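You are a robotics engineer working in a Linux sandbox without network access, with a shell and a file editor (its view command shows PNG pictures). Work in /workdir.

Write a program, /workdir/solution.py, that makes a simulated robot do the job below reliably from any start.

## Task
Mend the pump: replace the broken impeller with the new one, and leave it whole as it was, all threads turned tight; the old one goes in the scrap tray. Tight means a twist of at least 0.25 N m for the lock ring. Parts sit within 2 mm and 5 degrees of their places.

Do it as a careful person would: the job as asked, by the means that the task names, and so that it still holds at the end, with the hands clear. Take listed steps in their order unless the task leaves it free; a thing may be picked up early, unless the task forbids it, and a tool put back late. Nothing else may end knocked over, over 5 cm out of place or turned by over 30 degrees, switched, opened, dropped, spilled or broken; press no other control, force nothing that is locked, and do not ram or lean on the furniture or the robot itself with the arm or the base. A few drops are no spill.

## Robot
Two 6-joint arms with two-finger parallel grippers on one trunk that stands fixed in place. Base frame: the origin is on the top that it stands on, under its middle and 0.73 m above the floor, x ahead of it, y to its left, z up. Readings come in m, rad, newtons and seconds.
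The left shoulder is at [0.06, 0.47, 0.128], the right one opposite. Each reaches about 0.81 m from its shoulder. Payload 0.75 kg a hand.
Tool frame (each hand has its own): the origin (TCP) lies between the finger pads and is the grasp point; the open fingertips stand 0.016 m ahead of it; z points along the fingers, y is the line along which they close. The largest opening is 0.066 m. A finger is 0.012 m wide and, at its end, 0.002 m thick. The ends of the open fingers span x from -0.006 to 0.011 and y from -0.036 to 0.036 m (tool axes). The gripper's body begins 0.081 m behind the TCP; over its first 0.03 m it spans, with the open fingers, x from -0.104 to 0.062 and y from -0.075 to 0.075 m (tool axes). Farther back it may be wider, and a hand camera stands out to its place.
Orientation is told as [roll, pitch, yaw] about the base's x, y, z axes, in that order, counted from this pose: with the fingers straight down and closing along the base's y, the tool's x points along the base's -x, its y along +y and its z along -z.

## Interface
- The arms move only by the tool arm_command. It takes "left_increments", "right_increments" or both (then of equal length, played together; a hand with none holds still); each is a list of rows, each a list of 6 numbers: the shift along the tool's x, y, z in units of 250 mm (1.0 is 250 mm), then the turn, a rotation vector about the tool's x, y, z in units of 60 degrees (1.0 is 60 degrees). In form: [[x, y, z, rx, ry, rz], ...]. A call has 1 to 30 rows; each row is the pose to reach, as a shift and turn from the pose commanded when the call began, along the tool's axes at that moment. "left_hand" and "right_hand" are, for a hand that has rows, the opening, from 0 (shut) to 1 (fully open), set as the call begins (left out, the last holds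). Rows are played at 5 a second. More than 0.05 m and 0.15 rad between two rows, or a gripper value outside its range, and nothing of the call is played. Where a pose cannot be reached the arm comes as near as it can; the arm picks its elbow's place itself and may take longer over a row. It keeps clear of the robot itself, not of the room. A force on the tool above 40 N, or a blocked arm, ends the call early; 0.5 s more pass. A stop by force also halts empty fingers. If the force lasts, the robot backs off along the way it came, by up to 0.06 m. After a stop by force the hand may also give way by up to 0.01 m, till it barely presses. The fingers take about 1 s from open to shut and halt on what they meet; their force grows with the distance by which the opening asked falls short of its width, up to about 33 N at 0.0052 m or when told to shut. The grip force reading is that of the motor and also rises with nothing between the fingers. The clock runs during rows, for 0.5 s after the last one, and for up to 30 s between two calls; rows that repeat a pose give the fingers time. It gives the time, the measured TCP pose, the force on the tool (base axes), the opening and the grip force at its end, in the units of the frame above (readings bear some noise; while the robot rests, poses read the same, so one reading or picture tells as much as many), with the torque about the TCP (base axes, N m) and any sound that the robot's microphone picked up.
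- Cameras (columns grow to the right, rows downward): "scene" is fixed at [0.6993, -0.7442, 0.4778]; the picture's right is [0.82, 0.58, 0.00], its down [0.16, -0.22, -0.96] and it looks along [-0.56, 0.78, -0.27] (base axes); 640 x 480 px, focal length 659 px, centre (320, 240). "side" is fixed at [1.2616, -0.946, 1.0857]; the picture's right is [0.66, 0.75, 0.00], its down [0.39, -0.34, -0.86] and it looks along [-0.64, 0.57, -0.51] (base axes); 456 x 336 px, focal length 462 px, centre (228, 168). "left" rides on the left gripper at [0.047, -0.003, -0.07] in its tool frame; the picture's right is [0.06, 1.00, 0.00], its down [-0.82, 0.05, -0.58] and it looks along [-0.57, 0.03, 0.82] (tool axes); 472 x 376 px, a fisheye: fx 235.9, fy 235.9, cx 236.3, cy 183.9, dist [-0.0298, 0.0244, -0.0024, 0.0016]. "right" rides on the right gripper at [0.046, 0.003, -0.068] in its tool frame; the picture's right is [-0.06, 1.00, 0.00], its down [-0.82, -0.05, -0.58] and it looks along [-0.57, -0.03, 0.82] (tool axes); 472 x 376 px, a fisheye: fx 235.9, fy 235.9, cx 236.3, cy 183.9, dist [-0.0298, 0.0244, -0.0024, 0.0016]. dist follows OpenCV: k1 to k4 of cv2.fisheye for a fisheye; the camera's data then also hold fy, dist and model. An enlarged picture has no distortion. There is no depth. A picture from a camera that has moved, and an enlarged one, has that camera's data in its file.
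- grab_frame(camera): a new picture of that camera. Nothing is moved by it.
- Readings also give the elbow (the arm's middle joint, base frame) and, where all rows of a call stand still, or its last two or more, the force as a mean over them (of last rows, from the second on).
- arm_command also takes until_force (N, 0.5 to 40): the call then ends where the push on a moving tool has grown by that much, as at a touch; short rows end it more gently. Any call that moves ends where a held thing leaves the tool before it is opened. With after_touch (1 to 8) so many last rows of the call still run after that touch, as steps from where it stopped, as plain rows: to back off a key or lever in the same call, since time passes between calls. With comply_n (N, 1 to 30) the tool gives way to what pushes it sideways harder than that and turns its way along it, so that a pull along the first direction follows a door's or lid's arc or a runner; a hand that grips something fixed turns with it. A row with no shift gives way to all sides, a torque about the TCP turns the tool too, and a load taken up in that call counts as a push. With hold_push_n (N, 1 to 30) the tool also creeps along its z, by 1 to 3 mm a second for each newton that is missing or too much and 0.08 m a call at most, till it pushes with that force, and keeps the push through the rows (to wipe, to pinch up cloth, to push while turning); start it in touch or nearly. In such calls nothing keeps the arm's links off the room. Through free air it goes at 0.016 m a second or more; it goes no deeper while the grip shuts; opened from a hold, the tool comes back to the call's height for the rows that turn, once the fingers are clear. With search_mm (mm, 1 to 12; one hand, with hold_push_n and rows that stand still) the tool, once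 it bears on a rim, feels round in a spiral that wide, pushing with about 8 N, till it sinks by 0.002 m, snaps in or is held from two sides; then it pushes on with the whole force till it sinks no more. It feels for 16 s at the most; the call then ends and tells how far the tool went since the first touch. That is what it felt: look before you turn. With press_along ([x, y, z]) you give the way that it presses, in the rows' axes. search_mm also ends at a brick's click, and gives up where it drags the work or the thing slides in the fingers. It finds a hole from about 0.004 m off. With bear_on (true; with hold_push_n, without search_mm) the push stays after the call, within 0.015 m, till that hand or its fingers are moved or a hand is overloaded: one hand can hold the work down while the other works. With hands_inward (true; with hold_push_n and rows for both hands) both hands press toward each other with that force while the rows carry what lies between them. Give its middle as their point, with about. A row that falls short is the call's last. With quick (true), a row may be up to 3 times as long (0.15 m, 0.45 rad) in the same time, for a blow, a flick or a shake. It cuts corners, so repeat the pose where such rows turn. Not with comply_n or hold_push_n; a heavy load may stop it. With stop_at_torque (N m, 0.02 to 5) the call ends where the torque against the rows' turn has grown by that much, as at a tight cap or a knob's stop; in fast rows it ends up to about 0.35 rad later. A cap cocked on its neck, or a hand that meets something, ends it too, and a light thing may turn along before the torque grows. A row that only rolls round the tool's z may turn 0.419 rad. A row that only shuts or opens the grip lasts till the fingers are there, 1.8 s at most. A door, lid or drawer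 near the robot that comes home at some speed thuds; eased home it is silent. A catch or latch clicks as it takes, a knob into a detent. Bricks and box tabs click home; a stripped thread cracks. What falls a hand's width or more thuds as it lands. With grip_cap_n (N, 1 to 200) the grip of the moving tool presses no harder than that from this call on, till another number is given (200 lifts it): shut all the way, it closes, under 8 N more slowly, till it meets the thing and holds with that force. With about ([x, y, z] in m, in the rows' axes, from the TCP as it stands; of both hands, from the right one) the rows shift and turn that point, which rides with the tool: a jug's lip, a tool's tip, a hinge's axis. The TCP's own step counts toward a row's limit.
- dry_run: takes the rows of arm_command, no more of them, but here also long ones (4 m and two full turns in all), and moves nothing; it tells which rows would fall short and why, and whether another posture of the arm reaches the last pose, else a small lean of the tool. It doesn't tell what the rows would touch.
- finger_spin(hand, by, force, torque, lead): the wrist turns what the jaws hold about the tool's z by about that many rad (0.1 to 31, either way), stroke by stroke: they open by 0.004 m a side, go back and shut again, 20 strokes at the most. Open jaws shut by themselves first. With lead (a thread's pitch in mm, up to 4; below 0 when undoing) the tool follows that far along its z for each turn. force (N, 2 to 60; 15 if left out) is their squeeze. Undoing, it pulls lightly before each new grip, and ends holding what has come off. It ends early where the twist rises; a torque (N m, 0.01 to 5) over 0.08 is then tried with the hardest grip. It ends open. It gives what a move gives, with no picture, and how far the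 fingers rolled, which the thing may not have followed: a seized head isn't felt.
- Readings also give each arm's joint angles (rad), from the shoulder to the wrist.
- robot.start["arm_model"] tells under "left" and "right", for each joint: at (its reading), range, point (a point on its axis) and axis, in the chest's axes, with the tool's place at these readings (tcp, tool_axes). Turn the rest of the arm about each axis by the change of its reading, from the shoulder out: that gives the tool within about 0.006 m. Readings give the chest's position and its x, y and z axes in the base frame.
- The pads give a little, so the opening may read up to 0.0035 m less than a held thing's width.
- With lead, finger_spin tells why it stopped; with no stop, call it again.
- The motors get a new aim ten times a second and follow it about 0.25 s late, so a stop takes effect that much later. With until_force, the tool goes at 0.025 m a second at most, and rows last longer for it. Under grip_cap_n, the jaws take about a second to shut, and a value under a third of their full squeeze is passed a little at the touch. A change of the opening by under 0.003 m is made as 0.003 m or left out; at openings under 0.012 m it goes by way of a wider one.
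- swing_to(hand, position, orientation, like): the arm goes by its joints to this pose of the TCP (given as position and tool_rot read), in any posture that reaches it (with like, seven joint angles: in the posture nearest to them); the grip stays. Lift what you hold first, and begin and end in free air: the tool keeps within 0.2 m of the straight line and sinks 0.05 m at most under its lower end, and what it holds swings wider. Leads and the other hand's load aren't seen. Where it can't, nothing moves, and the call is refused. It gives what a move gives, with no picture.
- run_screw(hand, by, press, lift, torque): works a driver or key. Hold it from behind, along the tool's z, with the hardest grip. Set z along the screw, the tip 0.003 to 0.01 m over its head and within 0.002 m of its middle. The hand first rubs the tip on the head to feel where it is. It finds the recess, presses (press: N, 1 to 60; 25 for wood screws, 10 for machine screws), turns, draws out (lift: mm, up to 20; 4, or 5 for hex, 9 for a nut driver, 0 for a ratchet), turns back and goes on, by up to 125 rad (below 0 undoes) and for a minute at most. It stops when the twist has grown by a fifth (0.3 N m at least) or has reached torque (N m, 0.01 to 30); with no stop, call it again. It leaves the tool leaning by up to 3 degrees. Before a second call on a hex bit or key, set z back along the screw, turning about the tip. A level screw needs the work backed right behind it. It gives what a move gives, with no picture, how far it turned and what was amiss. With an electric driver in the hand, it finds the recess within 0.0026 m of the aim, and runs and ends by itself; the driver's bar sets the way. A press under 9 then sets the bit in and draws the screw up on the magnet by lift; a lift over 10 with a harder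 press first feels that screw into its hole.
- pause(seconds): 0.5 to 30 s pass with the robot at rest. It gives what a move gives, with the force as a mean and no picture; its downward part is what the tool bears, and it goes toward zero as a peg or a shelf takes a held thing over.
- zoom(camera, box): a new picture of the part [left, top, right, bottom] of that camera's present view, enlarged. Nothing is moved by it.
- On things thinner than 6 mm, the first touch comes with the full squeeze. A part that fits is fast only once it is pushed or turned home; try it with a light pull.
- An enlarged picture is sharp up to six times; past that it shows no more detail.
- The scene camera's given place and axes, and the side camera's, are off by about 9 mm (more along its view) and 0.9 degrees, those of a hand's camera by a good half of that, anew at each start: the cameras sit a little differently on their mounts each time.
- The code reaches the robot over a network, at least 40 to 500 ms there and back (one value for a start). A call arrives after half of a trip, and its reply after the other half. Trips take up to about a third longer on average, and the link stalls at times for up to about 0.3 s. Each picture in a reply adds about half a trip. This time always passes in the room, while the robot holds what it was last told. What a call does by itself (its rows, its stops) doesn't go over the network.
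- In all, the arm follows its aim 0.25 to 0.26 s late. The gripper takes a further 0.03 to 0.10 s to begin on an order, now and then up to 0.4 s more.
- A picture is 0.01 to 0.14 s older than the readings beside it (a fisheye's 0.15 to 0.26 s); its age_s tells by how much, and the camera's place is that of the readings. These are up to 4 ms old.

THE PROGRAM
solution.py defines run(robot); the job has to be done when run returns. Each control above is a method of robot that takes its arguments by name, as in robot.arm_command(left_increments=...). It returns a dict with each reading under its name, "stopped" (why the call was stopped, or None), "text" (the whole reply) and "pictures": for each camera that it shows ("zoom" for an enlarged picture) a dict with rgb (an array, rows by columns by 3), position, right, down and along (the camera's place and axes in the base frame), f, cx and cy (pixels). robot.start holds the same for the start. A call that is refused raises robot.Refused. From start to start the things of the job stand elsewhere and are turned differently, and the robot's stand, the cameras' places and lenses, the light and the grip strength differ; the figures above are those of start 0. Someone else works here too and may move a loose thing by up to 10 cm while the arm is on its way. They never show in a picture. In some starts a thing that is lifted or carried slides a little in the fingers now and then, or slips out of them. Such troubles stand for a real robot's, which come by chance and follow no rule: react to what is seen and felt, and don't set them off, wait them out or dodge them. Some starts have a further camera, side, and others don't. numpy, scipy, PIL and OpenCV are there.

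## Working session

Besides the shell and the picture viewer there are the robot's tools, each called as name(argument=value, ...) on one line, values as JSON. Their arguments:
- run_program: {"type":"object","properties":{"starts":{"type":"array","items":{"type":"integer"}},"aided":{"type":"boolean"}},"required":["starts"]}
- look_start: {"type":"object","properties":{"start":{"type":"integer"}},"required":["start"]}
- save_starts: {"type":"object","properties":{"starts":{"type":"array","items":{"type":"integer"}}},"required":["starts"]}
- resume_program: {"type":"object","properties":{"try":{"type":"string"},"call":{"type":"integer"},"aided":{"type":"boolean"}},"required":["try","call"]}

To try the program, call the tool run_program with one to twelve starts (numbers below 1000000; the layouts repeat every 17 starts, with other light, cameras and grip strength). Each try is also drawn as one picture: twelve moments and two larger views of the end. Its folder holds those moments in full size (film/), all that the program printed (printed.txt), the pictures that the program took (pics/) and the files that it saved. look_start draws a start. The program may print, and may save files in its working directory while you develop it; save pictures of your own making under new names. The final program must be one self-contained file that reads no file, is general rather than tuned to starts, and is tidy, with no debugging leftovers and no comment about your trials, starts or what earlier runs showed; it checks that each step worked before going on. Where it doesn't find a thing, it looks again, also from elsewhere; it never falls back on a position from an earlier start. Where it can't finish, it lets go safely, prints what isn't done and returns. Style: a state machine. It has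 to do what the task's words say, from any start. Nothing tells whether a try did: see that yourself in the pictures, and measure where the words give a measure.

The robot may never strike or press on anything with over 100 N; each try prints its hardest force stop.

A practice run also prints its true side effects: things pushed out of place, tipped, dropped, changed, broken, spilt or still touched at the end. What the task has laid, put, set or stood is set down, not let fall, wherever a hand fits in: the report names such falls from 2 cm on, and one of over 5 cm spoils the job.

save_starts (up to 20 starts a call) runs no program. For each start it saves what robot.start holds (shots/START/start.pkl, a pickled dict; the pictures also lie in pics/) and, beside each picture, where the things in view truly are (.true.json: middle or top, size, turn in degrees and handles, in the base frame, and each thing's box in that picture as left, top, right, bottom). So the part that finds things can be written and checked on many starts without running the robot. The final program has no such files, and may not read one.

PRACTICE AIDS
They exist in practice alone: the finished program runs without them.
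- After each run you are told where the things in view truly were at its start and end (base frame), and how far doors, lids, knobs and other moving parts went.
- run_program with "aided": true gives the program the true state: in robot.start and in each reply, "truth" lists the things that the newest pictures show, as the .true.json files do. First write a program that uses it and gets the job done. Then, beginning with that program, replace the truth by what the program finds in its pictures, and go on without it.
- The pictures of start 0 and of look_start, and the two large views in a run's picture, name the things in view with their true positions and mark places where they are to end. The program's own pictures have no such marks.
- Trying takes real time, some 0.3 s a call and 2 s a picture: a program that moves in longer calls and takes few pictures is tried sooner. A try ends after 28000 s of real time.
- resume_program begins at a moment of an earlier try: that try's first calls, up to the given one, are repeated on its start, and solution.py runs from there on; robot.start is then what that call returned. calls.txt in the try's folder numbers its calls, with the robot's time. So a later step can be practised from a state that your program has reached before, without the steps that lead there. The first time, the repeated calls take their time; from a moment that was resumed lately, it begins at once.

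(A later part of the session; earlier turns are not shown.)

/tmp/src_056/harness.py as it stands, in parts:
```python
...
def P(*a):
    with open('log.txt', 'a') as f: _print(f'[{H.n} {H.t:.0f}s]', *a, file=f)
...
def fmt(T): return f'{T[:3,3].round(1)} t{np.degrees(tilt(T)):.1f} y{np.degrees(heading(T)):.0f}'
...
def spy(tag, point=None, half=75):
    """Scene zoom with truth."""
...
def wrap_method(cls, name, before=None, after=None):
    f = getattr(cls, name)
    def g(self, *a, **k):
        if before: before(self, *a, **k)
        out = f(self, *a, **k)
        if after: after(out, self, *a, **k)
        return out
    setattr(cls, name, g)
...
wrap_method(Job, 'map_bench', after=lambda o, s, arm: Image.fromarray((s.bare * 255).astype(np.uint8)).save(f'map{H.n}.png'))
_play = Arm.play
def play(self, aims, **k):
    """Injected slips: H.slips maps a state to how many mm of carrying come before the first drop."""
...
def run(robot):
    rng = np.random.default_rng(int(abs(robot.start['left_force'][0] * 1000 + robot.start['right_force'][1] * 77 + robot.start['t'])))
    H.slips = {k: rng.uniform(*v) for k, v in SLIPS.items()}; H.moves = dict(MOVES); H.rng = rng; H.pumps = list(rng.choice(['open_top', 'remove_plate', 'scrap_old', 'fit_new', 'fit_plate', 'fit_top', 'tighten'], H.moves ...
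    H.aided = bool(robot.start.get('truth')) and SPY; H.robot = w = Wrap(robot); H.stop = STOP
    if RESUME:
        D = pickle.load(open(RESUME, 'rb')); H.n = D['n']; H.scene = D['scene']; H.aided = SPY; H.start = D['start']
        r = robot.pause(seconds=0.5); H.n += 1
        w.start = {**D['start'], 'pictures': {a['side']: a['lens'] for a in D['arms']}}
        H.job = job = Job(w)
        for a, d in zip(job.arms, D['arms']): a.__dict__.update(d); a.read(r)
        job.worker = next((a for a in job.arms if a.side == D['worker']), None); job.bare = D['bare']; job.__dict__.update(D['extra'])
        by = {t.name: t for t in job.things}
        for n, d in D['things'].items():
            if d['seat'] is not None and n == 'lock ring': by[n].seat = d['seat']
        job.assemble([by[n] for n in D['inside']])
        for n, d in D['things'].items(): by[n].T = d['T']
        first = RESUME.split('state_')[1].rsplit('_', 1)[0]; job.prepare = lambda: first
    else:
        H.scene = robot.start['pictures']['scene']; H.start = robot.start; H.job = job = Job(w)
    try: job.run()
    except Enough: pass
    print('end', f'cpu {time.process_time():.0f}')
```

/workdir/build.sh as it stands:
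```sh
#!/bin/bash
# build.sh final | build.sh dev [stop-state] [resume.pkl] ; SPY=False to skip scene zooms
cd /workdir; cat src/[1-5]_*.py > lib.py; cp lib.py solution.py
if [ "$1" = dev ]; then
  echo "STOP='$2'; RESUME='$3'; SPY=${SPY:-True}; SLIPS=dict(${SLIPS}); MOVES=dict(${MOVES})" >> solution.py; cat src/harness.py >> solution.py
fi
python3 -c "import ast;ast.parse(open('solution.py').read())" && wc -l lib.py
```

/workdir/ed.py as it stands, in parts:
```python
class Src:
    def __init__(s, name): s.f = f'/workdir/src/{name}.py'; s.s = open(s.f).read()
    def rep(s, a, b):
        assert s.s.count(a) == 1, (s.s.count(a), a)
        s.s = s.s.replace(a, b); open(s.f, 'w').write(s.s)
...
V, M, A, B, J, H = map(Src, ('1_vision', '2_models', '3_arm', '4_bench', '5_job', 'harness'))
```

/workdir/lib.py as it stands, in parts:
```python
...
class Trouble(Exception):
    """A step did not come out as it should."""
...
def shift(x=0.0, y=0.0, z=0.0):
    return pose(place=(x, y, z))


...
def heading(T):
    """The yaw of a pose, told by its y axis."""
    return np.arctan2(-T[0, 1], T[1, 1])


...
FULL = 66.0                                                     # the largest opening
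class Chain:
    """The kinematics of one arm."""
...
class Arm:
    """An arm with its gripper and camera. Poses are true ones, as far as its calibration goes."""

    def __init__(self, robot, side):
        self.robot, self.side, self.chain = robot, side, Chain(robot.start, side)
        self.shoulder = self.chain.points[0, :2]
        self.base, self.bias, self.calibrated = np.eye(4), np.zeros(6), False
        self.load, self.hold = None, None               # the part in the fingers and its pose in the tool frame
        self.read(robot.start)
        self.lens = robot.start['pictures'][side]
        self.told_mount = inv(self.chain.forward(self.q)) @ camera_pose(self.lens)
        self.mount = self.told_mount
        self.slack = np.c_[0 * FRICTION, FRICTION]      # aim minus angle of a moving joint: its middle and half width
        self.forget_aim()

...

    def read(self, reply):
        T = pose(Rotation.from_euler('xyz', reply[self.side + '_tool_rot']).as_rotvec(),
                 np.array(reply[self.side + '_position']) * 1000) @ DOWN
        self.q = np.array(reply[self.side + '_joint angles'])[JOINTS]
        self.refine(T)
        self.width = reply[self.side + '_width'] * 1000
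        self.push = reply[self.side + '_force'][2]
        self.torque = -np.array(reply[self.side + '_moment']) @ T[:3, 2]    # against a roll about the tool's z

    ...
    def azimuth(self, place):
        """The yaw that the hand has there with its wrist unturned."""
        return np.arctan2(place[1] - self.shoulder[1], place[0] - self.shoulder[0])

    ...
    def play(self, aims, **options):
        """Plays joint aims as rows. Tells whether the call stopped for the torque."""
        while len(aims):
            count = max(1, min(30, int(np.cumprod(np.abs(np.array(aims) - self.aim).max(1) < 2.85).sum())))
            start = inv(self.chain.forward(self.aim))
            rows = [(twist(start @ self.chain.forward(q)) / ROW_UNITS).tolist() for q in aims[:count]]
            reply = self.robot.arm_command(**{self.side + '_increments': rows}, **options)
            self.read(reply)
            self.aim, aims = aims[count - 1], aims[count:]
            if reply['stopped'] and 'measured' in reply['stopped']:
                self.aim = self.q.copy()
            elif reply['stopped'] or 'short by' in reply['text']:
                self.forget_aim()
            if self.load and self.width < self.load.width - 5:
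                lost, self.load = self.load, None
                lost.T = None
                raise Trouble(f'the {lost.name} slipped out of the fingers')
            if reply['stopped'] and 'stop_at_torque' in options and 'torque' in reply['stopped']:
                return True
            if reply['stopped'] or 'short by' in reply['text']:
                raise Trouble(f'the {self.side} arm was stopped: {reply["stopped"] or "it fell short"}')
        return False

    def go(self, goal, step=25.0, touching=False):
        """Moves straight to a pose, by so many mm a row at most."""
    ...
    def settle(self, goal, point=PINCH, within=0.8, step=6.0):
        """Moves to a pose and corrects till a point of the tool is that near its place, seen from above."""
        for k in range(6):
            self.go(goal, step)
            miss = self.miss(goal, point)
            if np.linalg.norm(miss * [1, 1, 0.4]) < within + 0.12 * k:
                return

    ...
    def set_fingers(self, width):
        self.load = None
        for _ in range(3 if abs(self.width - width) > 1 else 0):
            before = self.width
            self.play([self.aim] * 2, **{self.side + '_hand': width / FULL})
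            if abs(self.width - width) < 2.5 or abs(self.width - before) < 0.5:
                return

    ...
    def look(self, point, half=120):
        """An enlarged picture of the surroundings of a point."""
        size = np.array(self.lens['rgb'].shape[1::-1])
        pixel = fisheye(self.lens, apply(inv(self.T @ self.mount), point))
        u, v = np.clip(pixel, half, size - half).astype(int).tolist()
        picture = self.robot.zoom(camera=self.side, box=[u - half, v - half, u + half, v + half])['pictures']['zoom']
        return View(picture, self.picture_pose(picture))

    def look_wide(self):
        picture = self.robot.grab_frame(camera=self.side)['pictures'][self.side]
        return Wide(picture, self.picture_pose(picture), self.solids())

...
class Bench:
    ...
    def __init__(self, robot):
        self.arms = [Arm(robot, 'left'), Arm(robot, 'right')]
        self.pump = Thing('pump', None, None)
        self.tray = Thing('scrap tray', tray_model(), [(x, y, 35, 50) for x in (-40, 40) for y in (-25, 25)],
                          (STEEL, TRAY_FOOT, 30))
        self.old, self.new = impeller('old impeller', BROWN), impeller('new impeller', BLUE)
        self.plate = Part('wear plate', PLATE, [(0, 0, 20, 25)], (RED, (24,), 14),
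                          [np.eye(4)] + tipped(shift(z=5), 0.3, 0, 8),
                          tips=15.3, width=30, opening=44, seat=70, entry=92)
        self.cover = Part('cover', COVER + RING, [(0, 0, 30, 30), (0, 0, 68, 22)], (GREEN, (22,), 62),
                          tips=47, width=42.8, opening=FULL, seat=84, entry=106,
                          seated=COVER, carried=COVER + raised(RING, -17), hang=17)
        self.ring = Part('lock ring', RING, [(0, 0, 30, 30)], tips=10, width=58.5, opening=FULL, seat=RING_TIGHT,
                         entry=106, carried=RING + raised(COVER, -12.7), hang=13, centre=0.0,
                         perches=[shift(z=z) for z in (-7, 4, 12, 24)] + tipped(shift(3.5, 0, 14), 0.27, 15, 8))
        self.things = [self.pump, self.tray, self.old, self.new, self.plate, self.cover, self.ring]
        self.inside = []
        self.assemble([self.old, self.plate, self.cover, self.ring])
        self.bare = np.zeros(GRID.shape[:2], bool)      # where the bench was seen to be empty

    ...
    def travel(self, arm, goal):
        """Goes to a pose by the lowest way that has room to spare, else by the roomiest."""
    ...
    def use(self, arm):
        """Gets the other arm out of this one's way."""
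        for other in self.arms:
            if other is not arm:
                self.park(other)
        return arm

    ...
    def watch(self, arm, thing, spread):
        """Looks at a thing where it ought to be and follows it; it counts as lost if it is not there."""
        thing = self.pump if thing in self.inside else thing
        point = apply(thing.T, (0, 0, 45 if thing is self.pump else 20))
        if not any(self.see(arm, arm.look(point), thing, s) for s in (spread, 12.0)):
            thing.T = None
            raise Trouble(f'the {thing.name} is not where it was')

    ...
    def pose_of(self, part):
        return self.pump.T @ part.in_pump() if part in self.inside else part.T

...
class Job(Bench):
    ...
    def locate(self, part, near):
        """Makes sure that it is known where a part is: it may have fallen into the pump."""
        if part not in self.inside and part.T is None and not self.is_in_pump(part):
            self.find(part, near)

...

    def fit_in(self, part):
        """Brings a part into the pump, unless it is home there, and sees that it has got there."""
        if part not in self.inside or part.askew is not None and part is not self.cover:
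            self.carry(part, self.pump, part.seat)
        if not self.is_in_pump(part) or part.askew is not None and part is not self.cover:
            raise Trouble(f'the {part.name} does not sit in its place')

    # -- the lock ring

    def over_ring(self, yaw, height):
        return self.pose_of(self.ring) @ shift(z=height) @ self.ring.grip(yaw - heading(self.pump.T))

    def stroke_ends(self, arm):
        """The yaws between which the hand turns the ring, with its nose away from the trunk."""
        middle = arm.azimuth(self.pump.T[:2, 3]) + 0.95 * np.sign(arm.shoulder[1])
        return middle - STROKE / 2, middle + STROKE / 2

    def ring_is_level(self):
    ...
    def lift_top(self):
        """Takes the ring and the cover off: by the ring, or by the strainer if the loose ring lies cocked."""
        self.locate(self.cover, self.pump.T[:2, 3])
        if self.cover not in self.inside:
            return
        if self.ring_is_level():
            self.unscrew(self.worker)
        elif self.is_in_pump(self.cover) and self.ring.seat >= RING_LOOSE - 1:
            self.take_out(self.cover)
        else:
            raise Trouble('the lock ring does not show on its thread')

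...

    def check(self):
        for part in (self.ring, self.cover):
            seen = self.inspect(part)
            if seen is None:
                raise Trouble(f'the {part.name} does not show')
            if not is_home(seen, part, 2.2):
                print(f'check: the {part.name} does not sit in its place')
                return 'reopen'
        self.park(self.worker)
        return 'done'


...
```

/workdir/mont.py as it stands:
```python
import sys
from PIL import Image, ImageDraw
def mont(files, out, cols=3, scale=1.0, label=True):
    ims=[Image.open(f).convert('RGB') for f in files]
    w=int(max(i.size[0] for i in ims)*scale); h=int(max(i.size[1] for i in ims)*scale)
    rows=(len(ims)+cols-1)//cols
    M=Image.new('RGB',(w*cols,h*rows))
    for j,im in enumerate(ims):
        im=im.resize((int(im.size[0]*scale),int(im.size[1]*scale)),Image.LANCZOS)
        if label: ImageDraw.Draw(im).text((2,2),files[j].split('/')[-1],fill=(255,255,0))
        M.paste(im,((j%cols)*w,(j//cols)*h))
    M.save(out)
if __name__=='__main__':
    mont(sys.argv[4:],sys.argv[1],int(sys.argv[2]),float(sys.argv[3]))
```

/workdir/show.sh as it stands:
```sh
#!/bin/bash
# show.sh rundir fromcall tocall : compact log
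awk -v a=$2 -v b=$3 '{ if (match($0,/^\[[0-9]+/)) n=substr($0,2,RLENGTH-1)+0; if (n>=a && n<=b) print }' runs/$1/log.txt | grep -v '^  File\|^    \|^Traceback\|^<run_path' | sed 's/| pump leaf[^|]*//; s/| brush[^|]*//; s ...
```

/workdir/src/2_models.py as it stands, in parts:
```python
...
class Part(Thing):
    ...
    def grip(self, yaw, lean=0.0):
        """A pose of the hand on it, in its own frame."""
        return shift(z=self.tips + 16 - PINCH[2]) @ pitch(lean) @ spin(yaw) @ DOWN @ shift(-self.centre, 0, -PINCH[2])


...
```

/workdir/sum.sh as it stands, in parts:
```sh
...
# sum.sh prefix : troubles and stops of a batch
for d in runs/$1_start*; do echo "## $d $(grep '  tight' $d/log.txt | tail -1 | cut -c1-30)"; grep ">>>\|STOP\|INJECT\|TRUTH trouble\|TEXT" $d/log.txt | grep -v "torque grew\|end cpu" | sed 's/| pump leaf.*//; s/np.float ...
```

```bash
cd /workdir; ls runs/057_start411 | head -80; ls runs/052_start325; cat runs/052_start325/printed.txt; sed -n 380,400p runs/057_start411/calls.txt | cut -c1-260
```

```text
calls.txt
colours.txt
film
film.png
log.txt
m0328_1_see_pump.jpg
m0328_2_see_inside.jpg
m0328_3_see_inside.jpg
m0328_4_see_inside.jpg
m0328_5_see_inside.jpg
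m0328_6_see_inside.jpg
m0328_7_see_inside.jpg
m0330_10_see_inside.jpg
m0330_11_see_inside.jpg
m0330_12_see_inside.jpg
m0330_13_see_inside.jpg
m0330_14_see_inside.jpg
m0330_8_see_pump.jpg
m0330_9_see_inside.jpg
m0332_15_see_pump.jpg
m0332_16_see_inside.jpg
m0332_17_see_inside.jpg
m0334_18_see_pump.jpg
m0336_19_see_pump.jpg
m0339_20_see_pump.jpg
m0345_21_see_load.jpg
m0350_22_see_load.jpg
m0362_23_see.jpg
m0364_24_see_pump.jpg
m0364_25_see_inside.jpg
m0364_26_see_inside.jpg
m0366_27_see.jpg
m0368_28_see.jpg
m0371_29_see.jpg
m0376_30_see_load.jpg
m0381_31_see_load.jpg
m0381_32_see_pump.jpg
m0383_33_see_load.jpg
m0383_34_see_pump.jpg
m0398_35_see_pump.jpg
m0398_36_see_inside.jpg
m0398_37_see_inside.jpg
m0400_38_see_pump.jpg
m0400_39_see_inside.jpg
m0400_40_see_inside.jpg
m0403_41_see_pump.jpg
m0405_42_see_pump.jpg
m0421_43_see_pump.jpg
m0437_44_see_pump.jpg
m0454_45_see_pump.jpg
m0470_46_see_pump.jpg
m0489_47_see_pump.jpg
m0489_48_see_inside.jpg
m0489_49_see_inside.jpg
m0491_50_see_pump.jpg
m0491_51_see_inside.jpg
m0491_52_see_inside.jpg
pics
printed.txt
s0346_picked.jpg
s0361_released.jpg
s0377_picked.jpg
s0396_released.jpg
s0414_stroke.jpg
s0430_stroke.jpg
s0447_stroke.jpg
s0463_stroke.jpg
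s0484_stroke.jpg
solution.py
state_check_487.pkl
state_fit_plate_362.pkl
state_fit_top_364.pkl
state_reopen_328.pkl
state_tighten_326.pkl
state_tighten_398.pkl
calls.txt
film
film.png
pics
printed.txt
solution.py
The pump is mended.
380 678.7 s arm_command
381 678.8 s zoom
382 681.2 s arm_command
383 681.3 s zoom
384 683.8 s arm_command
385 686.0 s arm_command
386 688.2 s arm_command
387 690.1 s arm_command
388 692.3 s arm_command
389 694.7 s arm_command
390 696.8 s arm_command
391 699.0 s arm_command
392 705.6 s arm_command
393 707.0 s arm_command
394 708.5 s arm_command
395 711.2 s arm_command
396 711.3 s zoom
397 713.5 s arm_command
398 713.5 s zoom
399 717.8 s arm_command
400 717.8 s zoom
```

```bash
cd /workdir; grep -n "TEXT heard" runs/*/log.txt; echo; grep -n -B8 -A8 "heard: pop" runs/034_start25/log.txt | sed 's/| pump leaf[^|]*//; s/| brush[^|]*//; s/np.float64//g; s/  */ /g' | cut -c1-260; grep -n -B6 -A6 "heard: snap" runs/*/log.txt | sed 's/| pump leaf[^|]*//; s/| brush[^|]*//; s/np.float64//g; s/  */ /g' | cut -c1-300
```

```text
runs/034_start25/log.txt:161:[326 588s] TEXT heard: pop
runs/034_start25/log.txt:162:[330 596s] TEXT heard: snap
runs/046_start212/log.txt:207:[292 614s] TEXT heard: thud
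runs/057_start411/log.txt:71:[388 692s] TEXT heard: pop

153-[309 558s] closed cover w 42.6 hold [-0.3 0. -0. ]
154-[311 561s] see_load cover 0.82 d [-0.3 0.1 -0. 0.3 -0.9 -0. ] [60.9 99.3 37.3] t0.4 y72
155-[312 561s] TRUTH picked body [185. 50.] 90.0 | new impel [ 0 0 56] t0 | wear plat [-1 0 80] t0 | sealing r [-1 0 81] t0 | pump cove [-115 50 58] t0 | slip ring [-115 50 44] t0 | lock ring [-115 49 35] t0 | inlet str [-115 50 86] t0 | broken im [-28 242 36]
156-[316 569s] see_load cover 0.90 d [-0.1 0. 0. 0. -0. -0. ] [174.9 48.9 120.6] t0.4 y72
157-[316 569s] see_pump pump 0.63 d [-0.1 0.5 0.4 0.1 -0. -0.5] [175.6 50.5 0.4] t0.1 y-0
158-[318 573s] see_load cover 0.90 d [-0. -0. 0. 0.1 0. 0. ] [173.8 50.5 105.3] t0.6 y72
159-[318 573s] see_pump pump 0.55 d [ 0.1 -0.1 0.2 0. -0. 0.3] [175.8 50.3 0.2] t0.1 y-0
160-[323 581s] settled [0.2 0.3 0.5]
161:[326 588s] TEXT heard: pop
162-[330 596s] TEXT heard: snap
163-[330 596s] lowered cover rest -0.3 xy [-1.2 -0.6] f [1.3, -1.5, 17.4]
164-[334 602s] TRUTH released body [185. 50.] 90.0 | new impel [-1 0 56] t0 | wear plat [-1 0 80] t0 | sealing r [-1 0 81] t0 | pump cove [ -1 0 105] t0 | slip ring [-1 0 91] t0 | lock ring [ 0 0 89] t0 | inlet str [ -1 0 133] t0 | broken im [-28 242 36] t0 
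165-[336 604s] see_pump pump 0.59 d [-0. -0.4 0. 0.2 -0.3 0.3] [176. 50.1 0. ] t0.3 y0
166-[336 604s] inspect cover 0.77 d [-0. -0.1 -0.1 -0.4 -0.1 -0. ] [175.7 49.4 84. ] t0.4 y0
167-[336 604s] inspected cover (array([-0. , -0.1, -0.1]), (0.4))
168-[336 604s] ===== tighten cpu 46
169-[338 607s] see_pump pump 0.59 d [-0.2 -0. -0.3 0.2 -0.2 -0. ] [175.8 50. -0.3] t0.3 y0
runs/034_start25/log.txt-156-[316 569s] see_load cover 0.90 d [-0.1 0. 0. 0. -0. -0. ] [174.9 48.9 120.6] t0.4 y72
runs/034_start25/log.txt-157-[316 569s] see_pump pump 0.63 d [-0.1 0.5 0.4 0.1 -0. -0.5] [175.6 50.5 0.4] t0.1 y-0
runs/034_start25/log.txt-158-[318 573s] see_load cover 0.90 d [-0. -0. 0. 0.1 0. 0. ] [173.8 50.5 105.3] t0.6 y72
runs/034_start25/log.txt-159-[318 573s] see_pump pump 0.55 d [ 0.1 -0.1 0.2 0. -0. 0.3] [175.8 50.3 0.2] t0.1 y-0
runs/034_start25/log.txt-160-[323 581s] settled [0.2 0.3 0.5]
runs/034_start25/log.txt-161-[326 588s] TEXT heard: pop
runs/034_start25/log.txt:162:[330 596s] TEXT heard: snap
runs/034_start25/log.txt-163-[330 596s] lowered cover rest -0.3 xy [-1.2 -0.6] f [1.3, -1.5, 17.4]
runs/034_start25/log.txt-164-[334 602s] TRUTH released body [185. 50.] 90.0 | new impel [-1 0 56] t0 | wear plat [-1 0 80] t0 | sealing r [-1 0 81] t0 | pump cove [ -1 0 105] t0 | slip ring [-1 0 91] t0 | lock ring [ 0 0 89] t0 | inlet str [ -1 0 133] t0 | broken im [-28 242 36] t0 
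runs/034_start25/log.txt-165-[336 604s] see_pump pump 0.59 d [-0. -0.4 0. 0.2 -0.3 0.3] [176. 50.1 0. ] t0.3 y0
runs/034_start25/log.txt-166-[336 604s] inspect cover 0.77 d [-0. -0.1 -0.1 -0.4 -0.1 -0. ] [175.7 49.4 84. ] t0.4 y0
runs/034_start25/log.txt-167-[336 604s] inspected cover (array([-0. , -0.1, -0.1]), (0.4))
runs/034_start25/log.txt-168-[336 604s] ===== tighten cpu 46
```

```bash
cd /workdir; python3 mont.py /tmp/m.png 3 0.8 runs/057_start411/s0377_picked.jpg runs/057_start411/m0383_33_see_load.jpg runs/057_start411/s0396_released.jpg runs/057_start411/m0398_36_see_inside.jpg runs/057_start411/s0484_stroke.jpg runs/057_start411/m0491_51_see_inside.jpg
```

```text
(no output)
```

View /tmp/m.png

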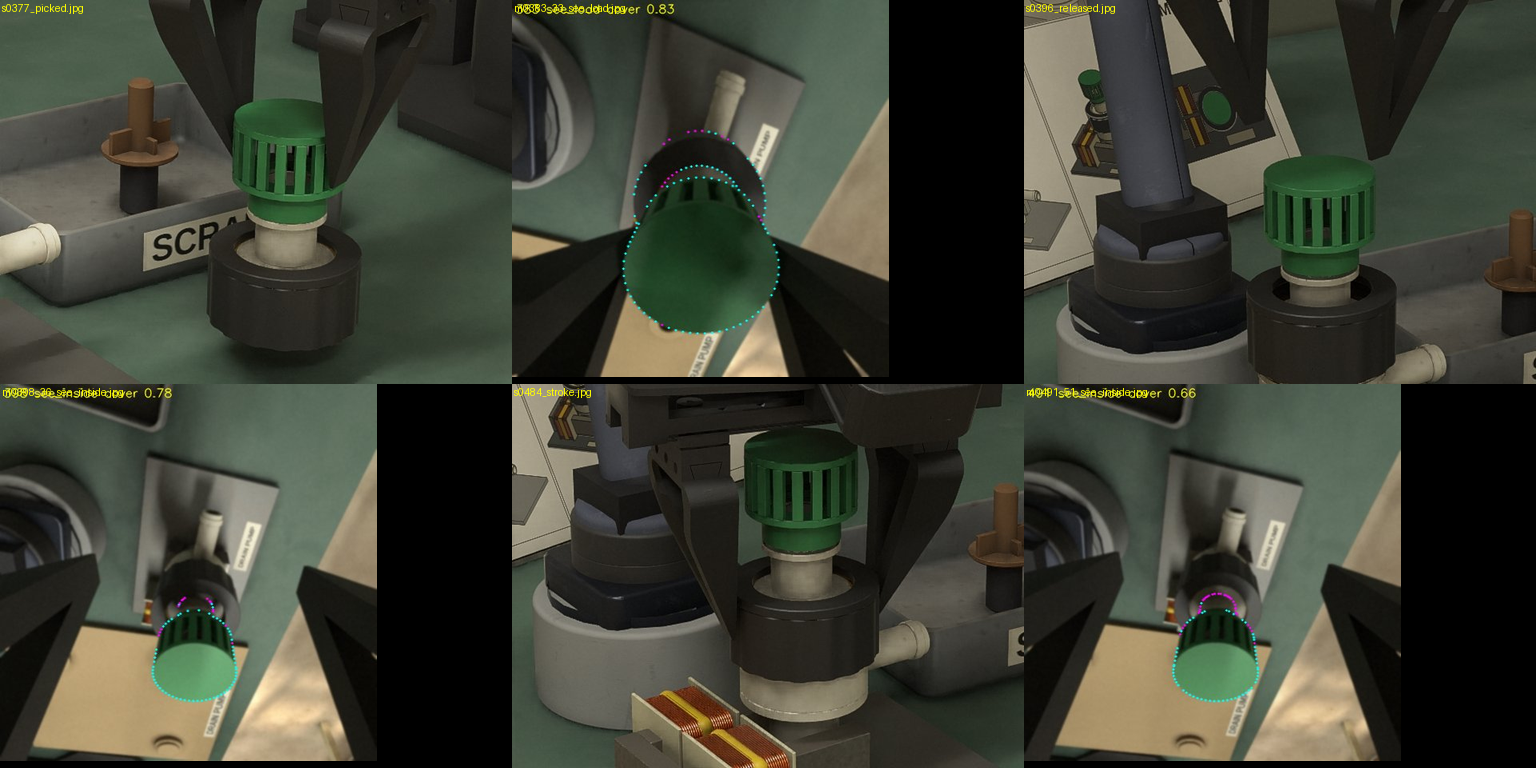

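```bash
cd /workdir; cat ed.py; sed -n 1,40p src/1_vision.py; cp -r src /tmp/src_057
```

```text
class Src:
    def __init__(s, name): s.f = f'/workdir/src/{name}.py'; s.s = open(s.f).read()
    def rep(s, a, b):
        assert s.s.count(a) == 1, (s.s.count(a), a)
        s.s = s.s.replace(a, b); open(s.f, 'w').write(s.s)
    def sub(s, a, b, new):
        assert s.s.count(a) == 1, (s.s.count(a), a)
        i = s.s.index(a); j = s.s.index(b, i); s.s = s.s[:i] + new + s.s[j:]; open(s.f, 'w').write(s.s)
V, M, A, B, J, H = map(Src, ('1_vision', '2_models', '3_arm', '4_bench', '5_job', 'harness'))
"""Replaces the impeller of a drain pump.

Things are found by colour in the hand cameras and then measured by fitting their outlines to the edges in
enlarged pictures. A state machine (class Job) opens the pump, swaps the impeller and closes the pump again.
Lengths are in mm, angles in rad, and poses are 4 x 4 matrices.
"""
import copy

import cv2
import numpy as np
from scipy.optimize import least_squares
from scipy.spatial import ConvexHull
from scipy.spatial.transform import Rotation


class Trouble(Exception):
    """A step did not come out as it should."""


# ---------------------------------------------------------------- geometry

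def pose(turn=(0, 0, 0), place=(0, 0, 0)):
    """The pose with this rotation vector and this origin."""
    T = np.eye(4)
    T[:3, :3], T[:3, 3] = cv2.Rodrigues(np.array(turn, float))[0], place
    return T


def shift(x=0.0, y=0.0, z=0.0):
    return pose(place=(x, y, z))


def spin(angle):
    return pose((0, 0, angle))


def pitch(angle):
    return pose((0, angle, 0))
```

```bash
cd /workdir; python3 - <<'EOF'
from ed import *
V.rep("import copy\n", "import copy\nimport re\n")
A.rep('''    def __init__(self, robot, side):
        self.robot, self.side, self.chain = robot, side, Chain(robot.start, side)
''', '''    def __init__(self, robot, side, sounds):
        self.robot, self.side, self.chain = robot, side, Chain(robot.start, side)
        self.sounds = sounds                            # all that the robot has heard so far
''')
A.rep('''    def read(self, reply):
''', '''    def listen(self, reply):
        self.sounds += re.findall(r'\\w+', ' '.join(re.findall(r'heard:(.*)', reply['text'])))
        return reply

    def read(self, reply):
''')
A.rep("reply = self.robot.arm_command(**{self.side + '_increments': rows}, **options)", "reply = self.listen(self.robot.arm_command(**{self.side + '_increments': rows}, **options))")
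A.rep('''        picture = self.robot.zoom(camera=self.side, box=[u - half, v - half, u + half, v + half])['pictures']['zoom']
''', '''        reply = self.listen(self.robot.zoom(camera=self.side, box=[u - half, v - half, u + half, v + half]))
        picture = reply['pictures']['zoom']
''')
A.rep("picture = self.robot.grab_frame(camera=self.side)['pictures'][self.side]", "picture = self.listen(self.robot.grab_frame(camera=self.side))['pictures'][self.side]")
B.rep('''        self.arms = [Arm(robot, 'left'), Arm(robot, 'right')]
''', '''        self.sounds = []
        self.arms = [Arm(robot, side, self.sounds) for side in ('left', 'right')]
''')
J.rep('''    # -- the lock ring

''', '''    # -- the strainer

    def strainer_is_loose(self):
        """The strainer is a push fit on the cover: it pops as it comes loose and snaps as it goes home."""
        return next((sound for sound in reversed(self.sounds) if sound in ('pop', 'snap')), None) == 'pop'

    def press_strainer(self):
        """Pushes on the strainer with shut fingers till it snaps home."""
        def hand(height):
            T = self.pose_of(self.cover) @ shift(z=self.cover.top - self.cover.tips + height)
            return T @ self.cover.grip(arm.azimuth(T[:2, 3]) - heading(T))

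        arm = self.use(self.worker)
        self.travel(arm, hand(35))
        self.watch(arm, self.cover, 5)
        arm.set_fingers(0)
        arm.settle(hand(6))
        for depth in range(2, 19, 2):
            arm.go(hand(-depth), 2, touching=True)
            if not self.strainer_is_loose() or arm.push > 33:
                break
        arm.go(hand(35), 8, touching=True)
        arm.set_fingers(FULL)
        if self.strainer_is_loose():
            raise Trouble('the strainer does not snap home')

    # -- the lock ring

''')
J.rep('''        self.locate(self.cover, self.pump.T[:2, 3])
        self.fit_in(self.cover)
''', '''        self.locate(self.cover, self.pump.T[:2, 3])
        if self.strainer_is_loose():
            self.press_strainer()
        self.fit_in(self.cover)
''')
J.rep('''    def check(self):
''', '''    def check(self):
        if self.strainer_is_loose():
            self.press_strainer()
''')
H.rep("for a, d in zip(job.arms, D['arms']): a.__dict__.update(d); a.read(r)", "for a, d in zip(job.arms, D['arms']): a.__dict__.update(d); a.read(r); a.sounds = job.sounds\n        if MOVES.get('pop'): job.sounds.append('pop')")
H.rep("_play = Arm.play\n", "wrap_method(Job, 'press_strainer', after=lambda o, s: spy('pressed'))\nwrap_method(Job, 'strainer_is_loose', after=lambda o, s: s.sounds and P('  loose', o, 'push', s.worker.push, fmt(s.worker.T)))\n_play = Arm.play\n")
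EOF
MOVES="pop=1" ./build.sh dev "" /workdir/runs/057_start411/state_check_487.pkl; tail -8 runs/057_start411/calls.txt
```

```text
1690 lib.py
485 871.3 s arm_command
486 872.4 s arm_command
487 875.6 s arm_command
488 879.8 s arm_command
489 879.8 s zoom
490 883.5 s arm_command
491 883.5 s zoom
492 890.5 s arm_command
```

```bash
cd /workdir; tail -c 300 lib.py; grep -c press_strainer solution.py; grep "^STOP=" solution.py
```

```text
        raise Trouble(f'the {part.name} does not show')
            if not is_home(seen, part, 2.2):
                print(f'check: the {part.name} does not sit in its place')
                return 'reopen'
        self.park(self.worker)
        return 'done'


def run(robot):
    Job(robot).run()
4
STOP=''; RESUME='/workdir/runs/057_start411/state_check_487.pkl'; SPY=True; SLIPS=dict(); MOVES=dict(pop=1)
```

resume_program(try="057_start411", call=487, aided=true)

```text
start 411: the program ran to its end; ended at 919 s after 21 calls; force stops 0; side effects: none; picture: runs/058_start411/film.png
truly, at the start (base frame, m): new impeller middle [0.111, -0.175, 0.041], turned -3.0 degrees; pump cover middle [0.135, 0.0, 0.105], turned 90.0 degrees; slip ring middle [0.135, 0.0, 0.09], turned 90.0 degrees; lock ring middle [0.135, 0.0, 0.082], turned 90.0 degrees; inlet strainer middle [0.135, 0.0, 0.133], turned 90.0 degrees; scrap tray top [0.032, 0.176, 0.004], turned 86.0 degrees; pump body middle [0.135, 0.0, 0.038], turned 90.0 degrees; pump parts board middle [0.082, -0.232, 0.019], turned 92.0 degrees; scrap tray middle [0.032, 0.176, 0.018], turned 86.0 degrees
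truly, at the end (base frame, m): pump cover middle [0.134, -0.001, 0.105], turned 86.0 degrees; slip ring middle [0.134, -0.001, 0.09], turned 85.0 degrees; lock ring middle [0.134, 0.0, 0.082], turned 65.0 degrees; inlet strainer middle [0.134, -0.001, 0.133], turned 84.0 degrees; broken impeller middle [0.032, 0.184, 0.036], turned 90.0 degrees; scrap tray top [0.032, 0.176, 0.004], turned 86.0 degrees; pump parts board middle [0.082, -0.232, 0.019], turned 92.0 degrees; scrap tray middle [0.032, 0.176, 0.018], turned 86.0 degrees
[508 919s] The pump is mended.
[508 919s] end cpu 7
```

```bash
cd /workdir; ./show.sh 058_start411 0 1000 220; ls runs/058_start411/*.jpg
```

```text
[0 0s] inject [] {'reopen': False, 'pass_over': False}
[0 0s] slips {}
[488 0s] ===== check cpu 1
[488 0s] loose True push -4.3 [121. -1.3 190.6] t178.0 y-11
[490 881s] see_pump pump 0.61 d [-1.2 -0.7 1. 0.2 -0.1 -0.1] [123.7 -5.2 1. ] t0.2 y-1
[496 892s] settled [ 1. 0.2 -0.4]
[497 895s] loose True push 11.0 [124.6 -9. 170.2] t179.6 y-82
[498 897s] loose True push 16.7 [124.3 -9.5 170.1] t179.4 y-82
[499 899s] loose True push 18.5 [124.2 -9.3 170.2] t179.0 y-82
[500 902s] TEXT heard: snap
[500 902s] loose False push 13.4 [124.7 -8.5 169.4] t179.1 y-82
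[502 906s] loose False push -2.4 [121.8 -9.3 202.6] t179.5 y-83
[503 906s] TRUTH pressed body [134. 0.] 90.0 | pump cove [ 0 -1 105] t0 | slip ring [ 0 -1 90] t0 | lock ring [ 0 0 82] t0 | inlet str [ 0 -1 133] t0 | broken im [-102 184 36] t0 
[505 908s] see_pump pump 0.58 d [ 0.6 0.1 0. 0.1 -0.2 -0.1] [124.4 -5.3 0. ] t0.2 y-1
[505 908s] see_inside lock ring 0.80 d [ 0.1 0.2 -0.4 -0.7 0.1 0. ] [124.3 -5.3 66.6] t0.7 y-1
[505 908s] colour 42 0.98
[505 908s] see_inside lock ring 0.80 d [ 0.1 0.2 -0.4 -0.7 0.1 0. ] [124.3 -5.3 66.6] t0.7 y-1
[505 908s] colour 42 0.98
[505 908s] inspected lock ring (array([ 0.1, 0.2, -0.4]), (0.7))
[507 912s] see_pump pump 0.59 d [-0.1 -0.1 -0.3 0.1 -0.2 -0.1] [124.3 -5.5 -0.3] t0.2 y-1
[507 912s] see_inside cover 0.67 d [ 0.2 -0.5 -0.3 -0.1 -0.4 -0. ] [124.4 -6.1 83.4] t0.5 y-1
[507 912s] colour 416 0.92
[507 912s] see_inside cover 0.67 d [ 0.2 -0.5 -0.3 -0.1 -0.4 -0. ] [124.4 -6.1 83.4] t0.5 y-1
[507 912s] colour 416 0.92
[507 912s] inspected cover (array([ 0.1, -0.5, -0.3]), (0.4))
[508 919s] >>> The pump is mended.
[508 919s] >>> end cpu 7
runs/058_start411/m0490_1_see_pump.jpg
runs/058_start411/m0505_2_see_pump.jpg
runs/058_start411/m0505_3_see_inside.jpg
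runs/058_start411/m0505_4_see_inside.jpg
runs/058_start411/m0507_5_see_pump.jpg
runs/058_start411/m0507_6_see_inside.jpg
runs/058_start411/m0507_7_see_inside.jpg
runs/058_start411/s0503_pressed.jpg
```

```bash
cd /workdir; python3 - <<'EOF'
from ed import *
J.rep("for depth in range(2, 19, 2):", "for depth in range(2, 25, 2):")
J.rep("arm.push > 33:", "arm.push > 35:")
EOF
./build.sh dev; df -h /workdir | tail -1
```

```text
1690 lib.py
/dev/vda        252G  7.3G   74G   9% /
```

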